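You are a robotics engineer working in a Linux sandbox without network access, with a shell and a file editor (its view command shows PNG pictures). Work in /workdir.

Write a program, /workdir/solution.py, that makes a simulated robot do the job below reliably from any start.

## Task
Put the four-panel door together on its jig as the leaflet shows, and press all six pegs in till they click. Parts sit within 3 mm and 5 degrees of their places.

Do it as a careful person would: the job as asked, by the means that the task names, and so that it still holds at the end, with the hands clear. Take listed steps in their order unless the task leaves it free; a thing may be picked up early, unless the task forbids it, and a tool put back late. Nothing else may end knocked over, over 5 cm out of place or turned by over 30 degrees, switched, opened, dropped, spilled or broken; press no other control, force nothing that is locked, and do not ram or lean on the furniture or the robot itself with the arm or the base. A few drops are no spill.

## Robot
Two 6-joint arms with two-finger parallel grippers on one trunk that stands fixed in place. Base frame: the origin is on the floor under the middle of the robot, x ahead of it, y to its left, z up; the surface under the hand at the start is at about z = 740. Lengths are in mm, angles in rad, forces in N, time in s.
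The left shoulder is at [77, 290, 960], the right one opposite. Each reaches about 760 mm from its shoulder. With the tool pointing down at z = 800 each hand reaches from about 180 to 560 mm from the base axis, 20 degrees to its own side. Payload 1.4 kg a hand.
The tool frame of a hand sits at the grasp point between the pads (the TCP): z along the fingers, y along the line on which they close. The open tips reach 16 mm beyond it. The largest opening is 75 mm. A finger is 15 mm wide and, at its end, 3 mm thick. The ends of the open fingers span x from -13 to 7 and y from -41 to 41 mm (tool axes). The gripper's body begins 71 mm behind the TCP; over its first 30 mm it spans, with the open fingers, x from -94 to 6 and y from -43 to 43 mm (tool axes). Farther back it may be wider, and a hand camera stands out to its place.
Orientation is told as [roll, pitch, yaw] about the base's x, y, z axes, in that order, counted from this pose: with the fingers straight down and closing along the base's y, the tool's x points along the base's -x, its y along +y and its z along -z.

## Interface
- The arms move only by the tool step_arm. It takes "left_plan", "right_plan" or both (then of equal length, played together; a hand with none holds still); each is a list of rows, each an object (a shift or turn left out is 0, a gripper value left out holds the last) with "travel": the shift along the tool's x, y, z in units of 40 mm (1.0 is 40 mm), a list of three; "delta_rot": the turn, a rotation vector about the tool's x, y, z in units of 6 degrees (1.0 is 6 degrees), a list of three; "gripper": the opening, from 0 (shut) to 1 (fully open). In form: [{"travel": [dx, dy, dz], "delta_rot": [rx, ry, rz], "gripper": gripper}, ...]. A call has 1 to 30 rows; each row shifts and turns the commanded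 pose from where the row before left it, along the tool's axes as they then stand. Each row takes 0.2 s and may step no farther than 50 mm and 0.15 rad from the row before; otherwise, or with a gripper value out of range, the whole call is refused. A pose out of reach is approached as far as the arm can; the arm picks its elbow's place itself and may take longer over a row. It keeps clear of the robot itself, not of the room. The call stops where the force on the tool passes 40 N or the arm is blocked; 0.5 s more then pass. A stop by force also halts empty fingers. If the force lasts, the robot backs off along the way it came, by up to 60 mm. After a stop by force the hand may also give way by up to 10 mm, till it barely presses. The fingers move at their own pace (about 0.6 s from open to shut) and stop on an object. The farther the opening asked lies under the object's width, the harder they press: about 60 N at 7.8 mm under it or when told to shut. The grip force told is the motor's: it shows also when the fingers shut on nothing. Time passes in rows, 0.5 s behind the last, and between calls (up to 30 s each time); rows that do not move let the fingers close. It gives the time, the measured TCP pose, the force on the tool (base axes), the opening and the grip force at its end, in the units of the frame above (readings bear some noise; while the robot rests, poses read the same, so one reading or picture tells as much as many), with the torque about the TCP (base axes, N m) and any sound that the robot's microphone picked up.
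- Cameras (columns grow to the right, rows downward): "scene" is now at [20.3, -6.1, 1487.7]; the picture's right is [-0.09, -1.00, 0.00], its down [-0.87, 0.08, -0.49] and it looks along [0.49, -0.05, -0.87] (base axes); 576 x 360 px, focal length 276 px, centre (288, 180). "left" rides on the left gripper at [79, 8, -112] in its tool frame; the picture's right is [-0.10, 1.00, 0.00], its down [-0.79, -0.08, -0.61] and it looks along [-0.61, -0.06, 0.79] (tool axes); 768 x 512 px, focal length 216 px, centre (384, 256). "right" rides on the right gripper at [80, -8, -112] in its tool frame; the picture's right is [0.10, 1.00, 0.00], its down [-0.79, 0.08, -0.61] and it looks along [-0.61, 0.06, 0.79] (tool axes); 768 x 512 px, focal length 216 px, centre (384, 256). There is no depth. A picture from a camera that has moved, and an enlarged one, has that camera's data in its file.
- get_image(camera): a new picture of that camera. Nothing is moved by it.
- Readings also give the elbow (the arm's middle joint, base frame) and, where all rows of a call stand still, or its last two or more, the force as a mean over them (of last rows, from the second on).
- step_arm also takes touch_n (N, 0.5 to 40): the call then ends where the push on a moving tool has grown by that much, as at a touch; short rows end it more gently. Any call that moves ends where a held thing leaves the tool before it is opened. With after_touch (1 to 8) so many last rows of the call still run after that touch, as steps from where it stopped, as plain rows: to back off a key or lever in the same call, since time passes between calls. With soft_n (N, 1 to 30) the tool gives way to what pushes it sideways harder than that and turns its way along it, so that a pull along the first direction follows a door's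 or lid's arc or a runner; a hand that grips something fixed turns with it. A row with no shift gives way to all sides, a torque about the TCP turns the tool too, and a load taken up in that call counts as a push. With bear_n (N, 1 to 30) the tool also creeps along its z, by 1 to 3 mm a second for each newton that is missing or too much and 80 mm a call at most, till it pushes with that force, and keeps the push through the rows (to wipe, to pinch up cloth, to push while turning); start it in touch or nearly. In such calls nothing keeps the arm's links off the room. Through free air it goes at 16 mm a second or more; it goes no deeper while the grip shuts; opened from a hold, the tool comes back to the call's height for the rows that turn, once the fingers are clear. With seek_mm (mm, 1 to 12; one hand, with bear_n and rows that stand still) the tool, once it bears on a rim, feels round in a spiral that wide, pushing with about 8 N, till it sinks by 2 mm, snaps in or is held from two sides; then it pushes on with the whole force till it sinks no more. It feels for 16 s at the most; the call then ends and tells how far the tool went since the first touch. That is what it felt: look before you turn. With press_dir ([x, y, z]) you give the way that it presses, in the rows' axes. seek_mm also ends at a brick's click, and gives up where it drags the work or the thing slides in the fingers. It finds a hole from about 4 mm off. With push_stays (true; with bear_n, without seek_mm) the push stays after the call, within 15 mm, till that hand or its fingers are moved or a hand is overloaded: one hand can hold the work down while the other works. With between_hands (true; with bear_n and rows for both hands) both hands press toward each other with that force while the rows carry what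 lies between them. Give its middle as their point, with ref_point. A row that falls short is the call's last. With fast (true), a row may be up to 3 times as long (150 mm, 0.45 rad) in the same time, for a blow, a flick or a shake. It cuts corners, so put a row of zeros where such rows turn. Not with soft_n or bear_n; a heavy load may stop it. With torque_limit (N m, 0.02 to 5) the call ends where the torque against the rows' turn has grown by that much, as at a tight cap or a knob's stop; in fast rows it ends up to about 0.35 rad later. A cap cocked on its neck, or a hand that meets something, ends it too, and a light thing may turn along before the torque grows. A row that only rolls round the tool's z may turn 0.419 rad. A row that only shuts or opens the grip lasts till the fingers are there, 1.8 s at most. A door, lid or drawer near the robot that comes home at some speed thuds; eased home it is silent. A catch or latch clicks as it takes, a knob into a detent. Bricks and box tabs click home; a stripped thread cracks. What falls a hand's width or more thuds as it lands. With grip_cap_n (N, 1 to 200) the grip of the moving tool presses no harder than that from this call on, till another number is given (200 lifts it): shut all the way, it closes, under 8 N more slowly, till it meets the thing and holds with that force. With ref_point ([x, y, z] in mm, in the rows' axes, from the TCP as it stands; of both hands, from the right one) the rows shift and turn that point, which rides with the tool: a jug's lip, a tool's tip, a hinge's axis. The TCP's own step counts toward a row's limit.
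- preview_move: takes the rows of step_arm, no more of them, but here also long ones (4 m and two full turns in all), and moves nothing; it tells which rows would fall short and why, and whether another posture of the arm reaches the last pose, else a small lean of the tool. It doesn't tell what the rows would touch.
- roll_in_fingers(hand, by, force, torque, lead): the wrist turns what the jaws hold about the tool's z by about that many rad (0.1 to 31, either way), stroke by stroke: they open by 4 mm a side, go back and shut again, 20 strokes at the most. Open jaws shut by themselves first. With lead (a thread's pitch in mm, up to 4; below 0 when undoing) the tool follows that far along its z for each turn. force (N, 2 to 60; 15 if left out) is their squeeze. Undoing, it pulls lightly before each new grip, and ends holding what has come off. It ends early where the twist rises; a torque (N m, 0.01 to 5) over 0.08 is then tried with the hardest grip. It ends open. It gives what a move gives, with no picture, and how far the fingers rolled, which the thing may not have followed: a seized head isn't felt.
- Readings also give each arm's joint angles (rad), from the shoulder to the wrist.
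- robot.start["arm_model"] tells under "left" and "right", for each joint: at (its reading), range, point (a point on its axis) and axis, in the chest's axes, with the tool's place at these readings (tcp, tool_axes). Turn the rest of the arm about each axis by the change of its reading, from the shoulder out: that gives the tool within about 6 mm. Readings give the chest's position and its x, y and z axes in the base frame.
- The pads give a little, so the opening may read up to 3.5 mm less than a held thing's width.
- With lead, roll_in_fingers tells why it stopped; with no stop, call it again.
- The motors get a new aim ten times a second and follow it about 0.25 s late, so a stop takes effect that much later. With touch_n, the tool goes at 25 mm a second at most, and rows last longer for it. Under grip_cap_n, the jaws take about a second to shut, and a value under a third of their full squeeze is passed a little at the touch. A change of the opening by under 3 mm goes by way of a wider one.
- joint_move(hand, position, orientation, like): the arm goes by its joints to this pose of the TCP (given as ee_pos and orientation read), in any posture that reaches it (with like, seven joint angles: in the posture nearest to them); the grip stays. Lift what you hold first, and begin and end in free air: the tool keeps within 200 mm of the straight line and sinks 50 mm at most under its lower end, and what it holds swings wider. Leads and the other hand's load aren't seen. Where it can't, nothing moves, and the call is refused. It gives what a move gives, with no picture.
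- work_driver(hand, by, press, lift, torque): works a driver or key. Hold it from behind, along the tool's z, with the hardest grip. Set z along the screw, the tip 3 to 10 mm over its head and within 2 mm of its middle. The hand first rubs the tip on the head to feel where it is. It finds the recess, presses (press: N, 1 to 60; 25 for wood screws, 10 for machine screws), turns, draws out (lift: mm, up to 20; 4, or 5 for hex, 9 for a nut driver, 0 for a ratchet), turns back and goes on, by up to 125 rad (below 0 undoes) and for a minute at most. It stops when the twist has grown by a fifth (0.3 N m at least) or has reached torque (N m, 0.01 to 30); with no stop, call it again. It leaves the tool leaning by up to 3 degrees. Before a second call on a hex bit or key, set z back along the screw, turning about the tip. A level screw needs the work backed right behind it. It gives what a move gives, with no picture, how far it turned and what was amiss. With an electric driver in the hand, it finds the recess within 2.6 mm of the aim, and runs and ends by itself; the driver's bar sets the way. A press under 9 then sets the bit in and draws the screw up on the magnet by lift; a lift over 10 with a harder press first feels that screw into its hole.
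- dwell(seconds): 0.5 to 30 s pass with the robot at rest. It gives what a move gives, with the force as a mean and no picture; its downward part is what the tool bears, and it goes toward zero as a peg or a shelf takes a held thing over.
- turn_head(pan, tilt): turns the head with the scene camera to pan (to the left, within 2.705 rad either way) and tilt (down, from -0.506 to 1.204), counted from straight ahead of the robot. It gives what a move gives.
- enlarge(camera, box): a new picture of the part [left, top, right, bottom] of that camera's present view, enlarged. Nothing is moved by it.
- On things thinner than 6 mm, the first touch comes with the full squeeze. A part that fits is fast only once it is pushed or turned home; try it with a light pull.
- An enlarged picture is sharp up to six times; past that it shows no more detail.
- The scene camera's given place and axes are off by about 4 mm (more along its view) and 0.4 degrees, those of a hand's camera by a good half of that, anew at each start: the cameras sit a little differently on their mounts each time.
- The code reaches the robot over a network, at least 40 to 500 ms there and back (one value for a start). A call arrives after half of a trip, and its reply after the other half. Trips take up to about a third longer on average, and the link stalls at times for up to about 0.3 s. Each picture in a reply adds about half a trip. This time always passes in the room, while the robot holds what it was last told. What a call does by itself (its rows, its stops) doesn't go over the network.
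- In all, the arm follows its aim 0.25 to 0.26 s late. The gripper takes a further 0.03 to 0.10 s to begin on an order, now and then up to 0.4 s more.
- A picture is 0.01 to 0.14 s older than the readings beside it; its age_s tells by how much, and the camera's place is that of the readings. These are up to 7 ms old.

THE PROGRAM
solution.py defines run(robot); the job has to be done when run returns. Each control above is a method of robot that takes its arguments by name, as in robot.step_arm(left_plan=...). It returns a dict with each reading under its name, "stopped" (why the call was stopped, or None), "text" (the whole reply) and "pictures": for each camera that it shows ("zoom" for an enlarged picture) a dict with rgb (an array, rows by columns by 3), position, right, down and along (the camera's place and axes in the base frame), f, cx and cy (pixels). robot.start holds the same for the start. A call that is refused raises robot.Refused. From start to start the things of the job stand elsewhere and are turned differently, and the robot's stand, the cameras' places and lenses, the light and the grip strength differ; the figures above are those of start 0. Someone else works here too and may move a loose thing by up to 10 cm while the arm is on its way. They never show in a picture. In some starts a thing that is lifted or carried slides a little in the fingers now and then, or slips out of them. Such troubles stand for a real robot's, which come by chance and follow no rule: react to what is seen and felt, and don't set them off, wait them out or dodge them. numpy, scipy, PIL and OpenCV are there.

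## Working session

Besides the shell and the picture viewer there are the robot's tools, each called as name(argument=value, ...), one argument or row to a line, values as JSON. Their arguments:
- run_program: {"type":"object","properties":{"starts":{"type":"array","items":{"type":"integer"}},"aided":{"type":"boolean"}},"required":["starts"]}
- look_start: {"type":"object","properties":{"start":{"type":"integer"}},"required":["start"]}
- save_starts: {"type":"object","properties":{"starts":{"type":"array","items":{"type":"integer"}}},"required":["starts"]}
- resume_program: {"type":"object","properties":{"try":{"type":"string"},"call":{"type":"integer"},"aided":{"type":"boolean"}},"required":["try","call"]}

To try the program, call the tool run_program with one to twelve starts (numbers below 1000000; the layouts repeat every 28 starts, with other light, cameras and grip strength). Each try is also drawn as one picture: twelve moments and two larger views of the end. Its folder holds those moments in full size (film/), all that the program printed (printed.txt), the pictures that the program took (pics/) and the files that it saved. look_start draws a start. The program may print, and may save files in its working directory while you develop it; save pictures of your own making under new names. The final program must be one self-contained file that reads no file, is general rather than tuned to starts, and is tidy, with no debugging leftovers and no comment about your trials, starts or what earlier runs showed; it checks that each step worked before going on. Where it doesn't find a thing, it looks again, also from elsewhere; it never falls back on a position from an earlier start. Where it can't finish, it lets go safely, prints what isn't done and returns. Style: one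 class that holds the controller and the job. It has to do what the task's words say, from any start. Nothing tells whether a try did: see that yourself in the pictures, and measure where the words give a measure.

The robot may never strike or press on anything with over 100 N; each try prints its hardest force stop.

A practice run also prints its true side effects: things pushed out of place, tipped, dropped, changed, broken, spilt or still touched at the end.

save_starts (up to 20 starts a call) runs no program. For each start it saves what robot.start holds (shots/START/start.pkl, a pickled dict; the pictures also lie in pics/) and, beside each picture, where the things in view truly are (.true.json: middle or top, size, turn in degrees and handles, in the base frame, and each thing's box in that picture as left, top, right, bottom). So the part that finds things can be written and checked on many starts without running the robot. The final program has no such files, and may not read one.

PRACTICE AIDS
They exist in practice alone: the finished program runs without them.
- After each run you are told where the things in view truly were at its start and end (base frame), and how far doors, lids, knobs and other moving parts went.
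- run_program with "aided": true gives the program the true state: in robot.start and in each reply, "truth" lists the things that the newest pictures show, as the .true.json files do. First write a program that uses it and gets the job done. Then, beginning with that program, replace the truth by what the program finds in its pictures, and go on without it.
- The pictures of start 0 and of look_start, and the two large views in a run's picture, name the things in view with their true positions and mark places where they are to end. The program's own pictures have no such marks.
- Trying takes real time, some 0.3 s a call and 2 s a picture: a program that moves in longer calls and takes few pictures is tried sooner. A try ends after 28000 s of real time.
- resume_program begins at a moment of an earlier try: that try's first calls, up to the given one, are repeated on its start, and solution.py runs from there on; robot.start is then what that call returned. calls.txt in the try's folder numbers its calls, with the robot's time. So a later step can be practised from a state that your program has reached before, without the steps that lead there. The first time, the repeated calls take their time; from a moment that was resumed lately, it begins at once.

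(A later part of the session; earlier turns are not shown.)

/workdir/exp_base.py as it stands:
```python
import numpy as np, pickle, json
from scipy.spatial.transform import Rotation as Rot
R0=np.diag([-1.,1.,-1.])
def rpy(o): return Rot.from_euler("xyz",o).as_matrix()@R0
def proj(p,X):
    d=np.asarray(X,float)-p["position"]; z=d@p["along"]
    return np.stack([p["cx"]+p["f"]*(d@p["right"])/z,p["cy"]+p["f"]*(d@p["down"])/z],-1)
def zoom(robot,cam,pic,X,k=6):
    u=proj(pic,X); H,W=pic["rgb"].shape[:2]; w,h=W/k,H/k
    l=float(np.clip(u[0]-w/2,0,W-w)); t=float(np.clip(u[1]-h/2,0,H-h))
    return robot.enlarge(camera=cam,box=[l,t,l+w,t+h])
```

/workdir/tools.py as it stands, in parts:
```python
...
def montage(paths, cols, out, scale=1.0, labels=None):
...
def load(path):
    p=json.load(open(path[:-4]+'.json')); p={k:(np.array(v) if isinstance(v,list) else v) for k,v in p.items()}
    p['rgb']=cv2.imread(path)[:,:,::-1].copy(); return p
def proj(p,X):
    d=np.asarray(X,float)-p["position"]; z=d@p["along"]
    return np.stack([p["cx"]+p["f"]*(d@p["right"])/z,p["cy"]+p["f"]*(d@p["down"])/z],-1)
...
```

```bash
cd /workdir
python3 -c "
from tools import *
from exp_base import rpy
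import pickle
am,log=pickle.load(open('runs/008_start0/log.pkl','rb'))
fs=sorted(glob.glob('runs/008_start0/pics/*.png'))[3:]
ims=[]
for l,f in zip(log,fs):
    if 'zoom' in f and l['cam']=='left':
        p=load(f); im=np.clip(p['rgb'][:,:,::-1]*1.6,0,255).astype(np.uint8); R=rpy(l['left_orientation']); t=np.array(l['left_ee_pos']); w=l['left_gripper_width']
        print(w,p['f'],p['cx'],p['cy'])
        for s in(1,-1):
            for x,z in((0,0),(7,16),(0,16),(-8,16),(6,-71)):
                u=proj(p,t+R@[x,s*w/2,z]); cv2.circle(im,(int(u[0]),int(u[1])),2,(0,0,255),-1)
        ims.append(im)
ims.append(cv2.imread(fs[9]))
montage(ims,2,'tmp/m1.png',1)
"
```

```text
Traceback (most recent call last):
  File "<string>", line 10, in <module>
    p=load(f); im=np.clip(p['rgb'][:,:,::-1]*1.6,0,255).astype(np.uint8); R=rpy(l['left_orientation']); t=np.array(l['left_ee_pos']); w=l['left_gripper_width']
                                                                                ~^^^^^^^^^^^^^^^^^^^^
KeyError: 'left_orientation'
```

View /workdir/tmp/m1.png

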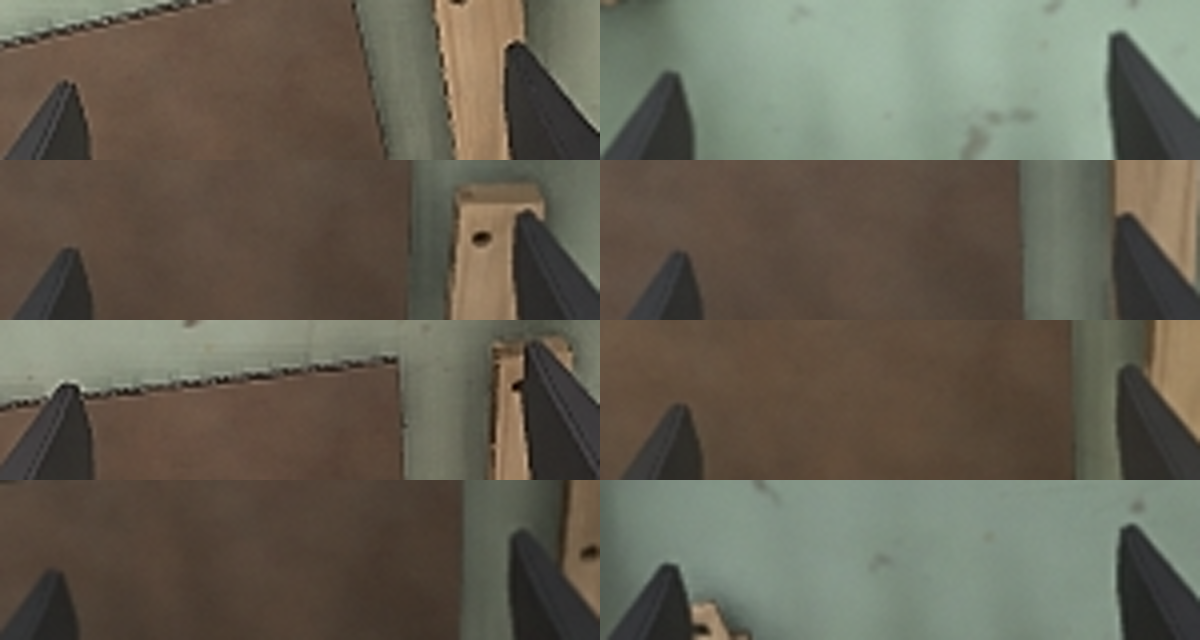

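```bash
cd /workdir; cat >> tools.py <<'E'
import pickle
from exp_base import rpy
def camT(p):
    T=np.eye(4); T[:3,:3]=np.stack([p['right'],p['down'],p['along']],1); T[:3,3]=p['position']; return T
def mount(start,h):
    d=pickle.load(open(f'shots/{start}/start.pkl','rb')); T=np.eye(4); T[:3,:3]=rpy(d[h+'_orientation']); T[:3,3]=d[h+'_ee_pos']
    return np.linalg.inv(T)@camT(d['pictures'][h])
E
python3 -c "
from tools import *
am,log=pickle.load(open('runs/008_start0/log.pkl','rb')); print(log[0].keys())
fs=sorted(glob.glob('runs/008_start0/pics/*.png'))[3:]
ims=[]; ws=[75,33.75,0]
for l,f in zip(log,fs):
    if 'zoom' in f and l['cam']=='left':
        p=load(f); im=np.clip(p['rgb'][:,:,::-1]*1.6,0,255).astype(np.uint8); T=camT(p)@np.linalg.inv(mount(0,'left')); R=T[:3,:3]; t=T[:3,3]; w=ws.pop(0)
        for s in(1,-1):
            for x,z in((0,0),(7,16),(0,16),(-8,16),(6,-71)):
                u=proj(p,t+R@[x,s*w/2,z]); cv2.circle(im,(int(u[0]),int(u[1])),2,(0,0,255),-1)
        ims.append(im)
ims.append(cv2.imread(fs[9]))
montage(ims,2,'tmp/m1.png',1)
"
```

```text
dict_keys(['stopped', 'taken', 'truth', 'cam', 'pic'])
```

View /workdir/tmp/m1.png

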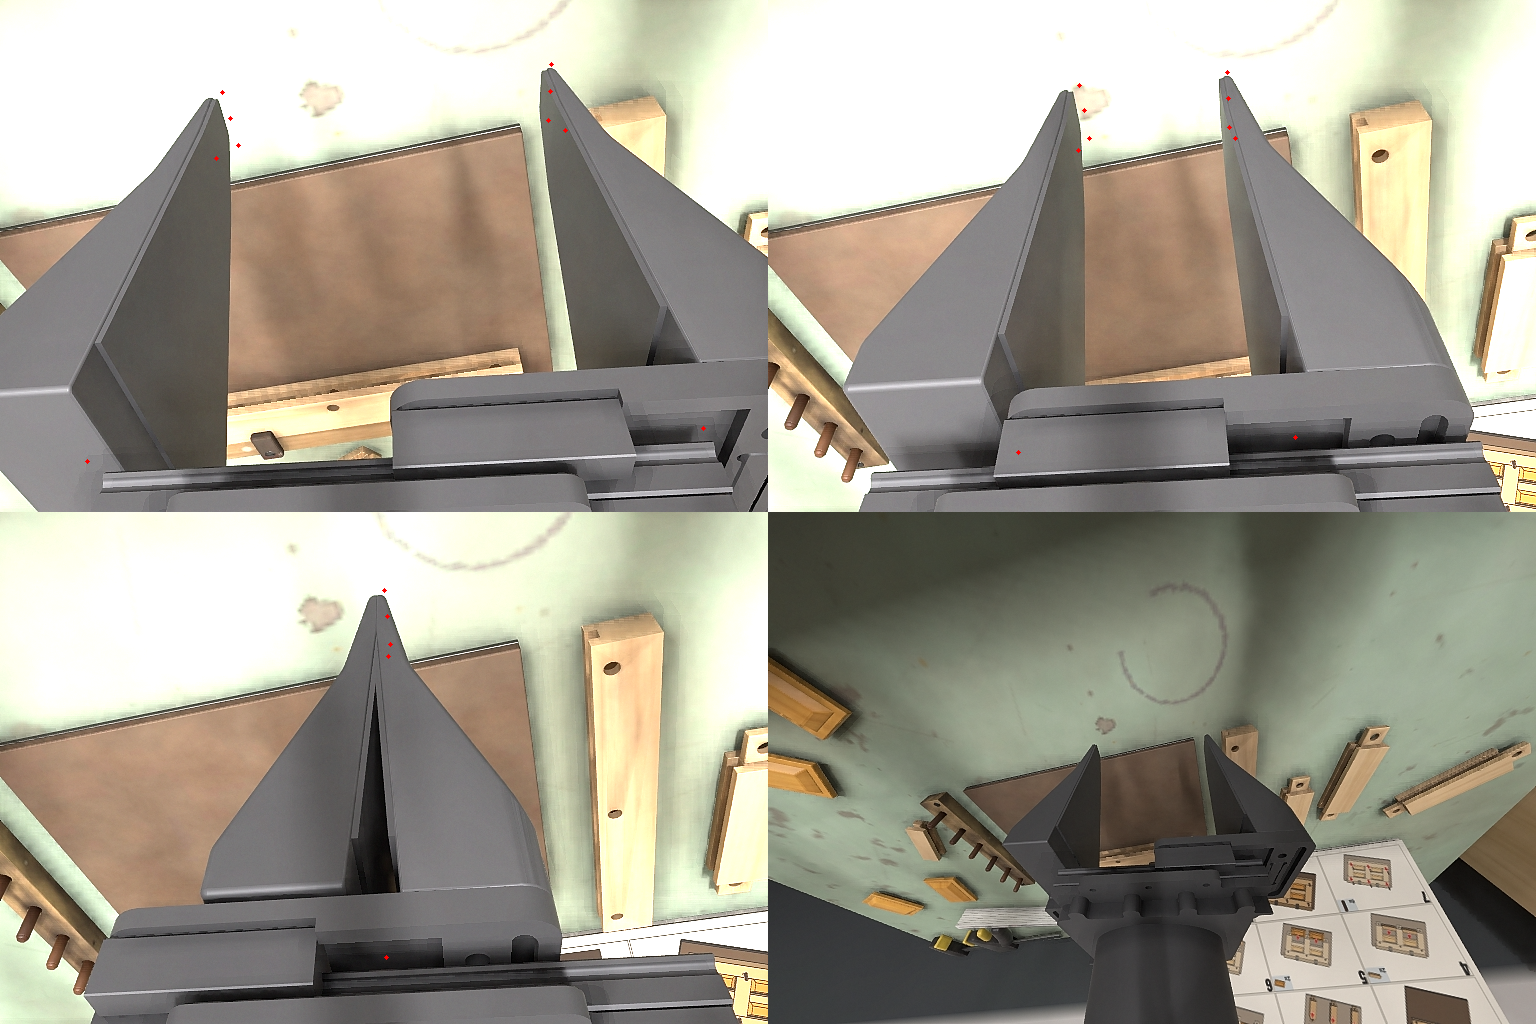

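```bash
cd /workdir; python3 -c "
from tools import *
np.set_printoptions(precision=1,suppress=True)
fs=sorted(glob.glob('runs/008_start0/pics/*zoom.png'))
p=load(fs[0]); M=mount(0,'left'); print(M[:3,3])
def ray(u): return M[:3,:3]@np.array([(u[0]-p['cx'])/p['f'],(u[1]-p['cy'])/p['f'],1])
def tri(obs,s,dy=1.4):
    A=[];b=[]
    for u,w in obs:
        d=ray(u); d/=np.linalg.norm(d); o=M[:3,3]+[0,dy-s*w/2,0]; P=np.eye(3)-np.outer(d,d); A.append(P); b.append(P@o)
    return np.linalg.lstsq(np.vstack(A),np.hstack(b),rcond=None)[0]
def pl(u,s,w,dy=1.4):
    d=ray(u); o=M[:3,3]+[0,dy-s*w/2,0]; return o-d*o[1]/d[1]
print('tipA',tri([((212,98),75),((299,91),33.75),((373,84),0)],-1))
print('tipB',tri([((549,68),75),((457,76),33.75),((381,83),0)],1))
print('A outer base',tri([((78,385),33.75),((202,383),0)],-1))
print('A inner base',tri([((70,388),75),((212,377),33.75)],-1))
print('A pad top',tri([((100,343),75),((234,333),33.75)],-1))
print('A knee',tri([((160,165),75),((262,158),33.75),((345,152),0)],-1))
print('A shoulder',tri([((92,338),33.75),((210,333),0)],-1))
print('B shoulder',tri([((655,293),33.75),((527,305),0)],1))
print('B knee',tri([((608,136),75),((503,146),33.75),((413,157),0)],1))
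print('B bar',tri([((391,398),75),((240,405),33.75),((112,412),0)],1))
for u in [(216,99),(229,133),(230,200),(228,380),(226,466),(100,343)]: print('A inner',u,pl(u,-1,75))
for u in [(545,70),(541,105),(548,180),(577,368),(665,305)]: print('B inner',u,pl(u,1,75))
for u in [(400,382),(700,362),(230,465),(390,458)]:
    d=ray(u); o=M[:3,3]; print(u,o+d*(6-o[0])/d[0])
am=pickle.load(open('shots/0/start.pkl','rb'))['arm_model']
from scipy.spatial.transform import Rotation as Rot
np.set_printoptions(precision=2,suppress=True)
for st in (0,5):
  am=pickle.load(open(f'shots/{st}/start.pkl','rb'))['arm_model']
  for h in am:
    m=am[h]; P=np.array(m['point']); A=np.array(m['axis']); t=np.array(m['tcp']); 
    for j in range(7):
        if j==2: continue
        R=Rot.from_rotvec(A[j]*-m['at'][j]).as_matrix(); P[j+1:]=(P[j+1:]-P[j])@R.T+P[j]; A[j+1:]=A[j+1:]@R.T; t=R@(t-P[j])+P[j]
    print(h,P.tolist() and np.round(P,1).tolist(),np.round(A,2).tolist(),t)
"
```

```text
[  80.2    6.9 -112.5]
tipA [ 5.8 -1.5 16. ]
tipB [ 6.8  0.6 14.7]
A outer base [  9.1 -22.6 -62.4]
A inner base [  4.1  -6.5 -58.7]
A pad top [  4.3  -4.7 -51.2]
A knee [ 5.9 -6.6 -9.3]
A shoulder [ 10.3 -22.7 -55.5]
B shoulder [ 11.5  20.8 -55.1]
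B knee [  5.3   6.9 -11.1]
B bar [  5.2 -35.4 -63.9]
A inner (216, 99) [ 6.4  0.  14.4]
A inner (229, 133) [-4.4  0.  16.3]
A inner (230, 200) [-15.    0.    3.8]
A inner (228, 380) [-38.7   0.  -29. ]
A inner (226, 466) [-48.2   0.  -43.4]
A inner (100, 343) [ 11.3   0.  -57. ]
B inner (545, 70) [ 5.6  0.  16.2]
B inner (541, 105) [-4.9  0.  18.1]
B inner (548, 180) [-18.2   0.    6.1]
B inner (577, 368) [-39.8   0.  -30.4]
B inner (665, 305) [ 13.4   0.  -58.4]
(400, 382) [  6.    1.8 -62.3]
(700, 362) [  6.   40.5 -61.9]
(230, 465) [  6.  -19.1 -72.5]
(390, 458) [  6.    0.4 -72.6]
left [[60.0, 300.0, -40.9], [80.0, 300.0, 0.0], [80.0, 300.0, 0.0], [80.0, 300.0, 264.0], [20.0, 300.0, 509.0], [-19.5, 300.0, 583.0], [20.0, 264.7, 583.0]] [[0.0, 0.0, -1.0], [0.0, 1.0, 0.0], [0.0, 0.0, 0.0], [0.0, 1.0, -0.0], [0.0, 1.0, 0.0], [-1.0, 0.0, -0.0], [0.0, 1.0, 0.0]] [ 63.97 133.61 583.  ]
right [[60.0, -300.0, -40.9], [80.0, -300.0, 0.0], [80.0, -300.0, 0.0], [80.0, -299.9, 264.0], [20.0, -299.9, 509.0], [-19.6, -300.0, 582.9], [20.0, -264.6, 582.9]] [[0.0, 0.0, 1.0], [0.0, 1.0, 0.0], [0.0, 0.0, 0.0], [0.0, 1.0, -0.0], [0.0, 1.0, -0.0], [1.0, -0.0, -0.0], [0.0, 1.0, -0.0]] [  63.93 -133.65  582.93]
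left [[60.0, 300.0, -40.9], [80.0, 300.0, 0.0], [80.0, 300.0, 0.0], [80.0, 299.9, 264.0], [20.0, 300.0, 509.0], [-19.5, 300.0, 583.0], [20.0, 264.7, 583.0]] [[0.0, 0.0, -1.0], [0.0, 1.0, 0.0], [0.0, 0.0, 0.0], [0.0, 1.0, 0.0], [0.0, 1.0, 0.0], [-1.0, 0.0, -0.0], [0.0, 1.0, 0.0]] [ 63.98 133.78 583.03]
right [[60.0, -300.0, -40.9], [80.0, -300.0, 0.0], [80.0, -300.0, 0.0], [80.0, -300.0, 264.0], [20.0, -300.0, 508.9], [-19.6, -300.0, 583.0], [19.9, -264.8, 582.9]] [[0.0, 0.0, 1.0], [0.0, 1.0, 0.0], [0.0, 0.0, 0.0], [0.0, 1.0, 0.0], [0.0, 1.0, 0.0], [1.0, -0.0, -0.0], [0.0, 1.0, -0.0]] [  63.92 -133.68  582.89]
```

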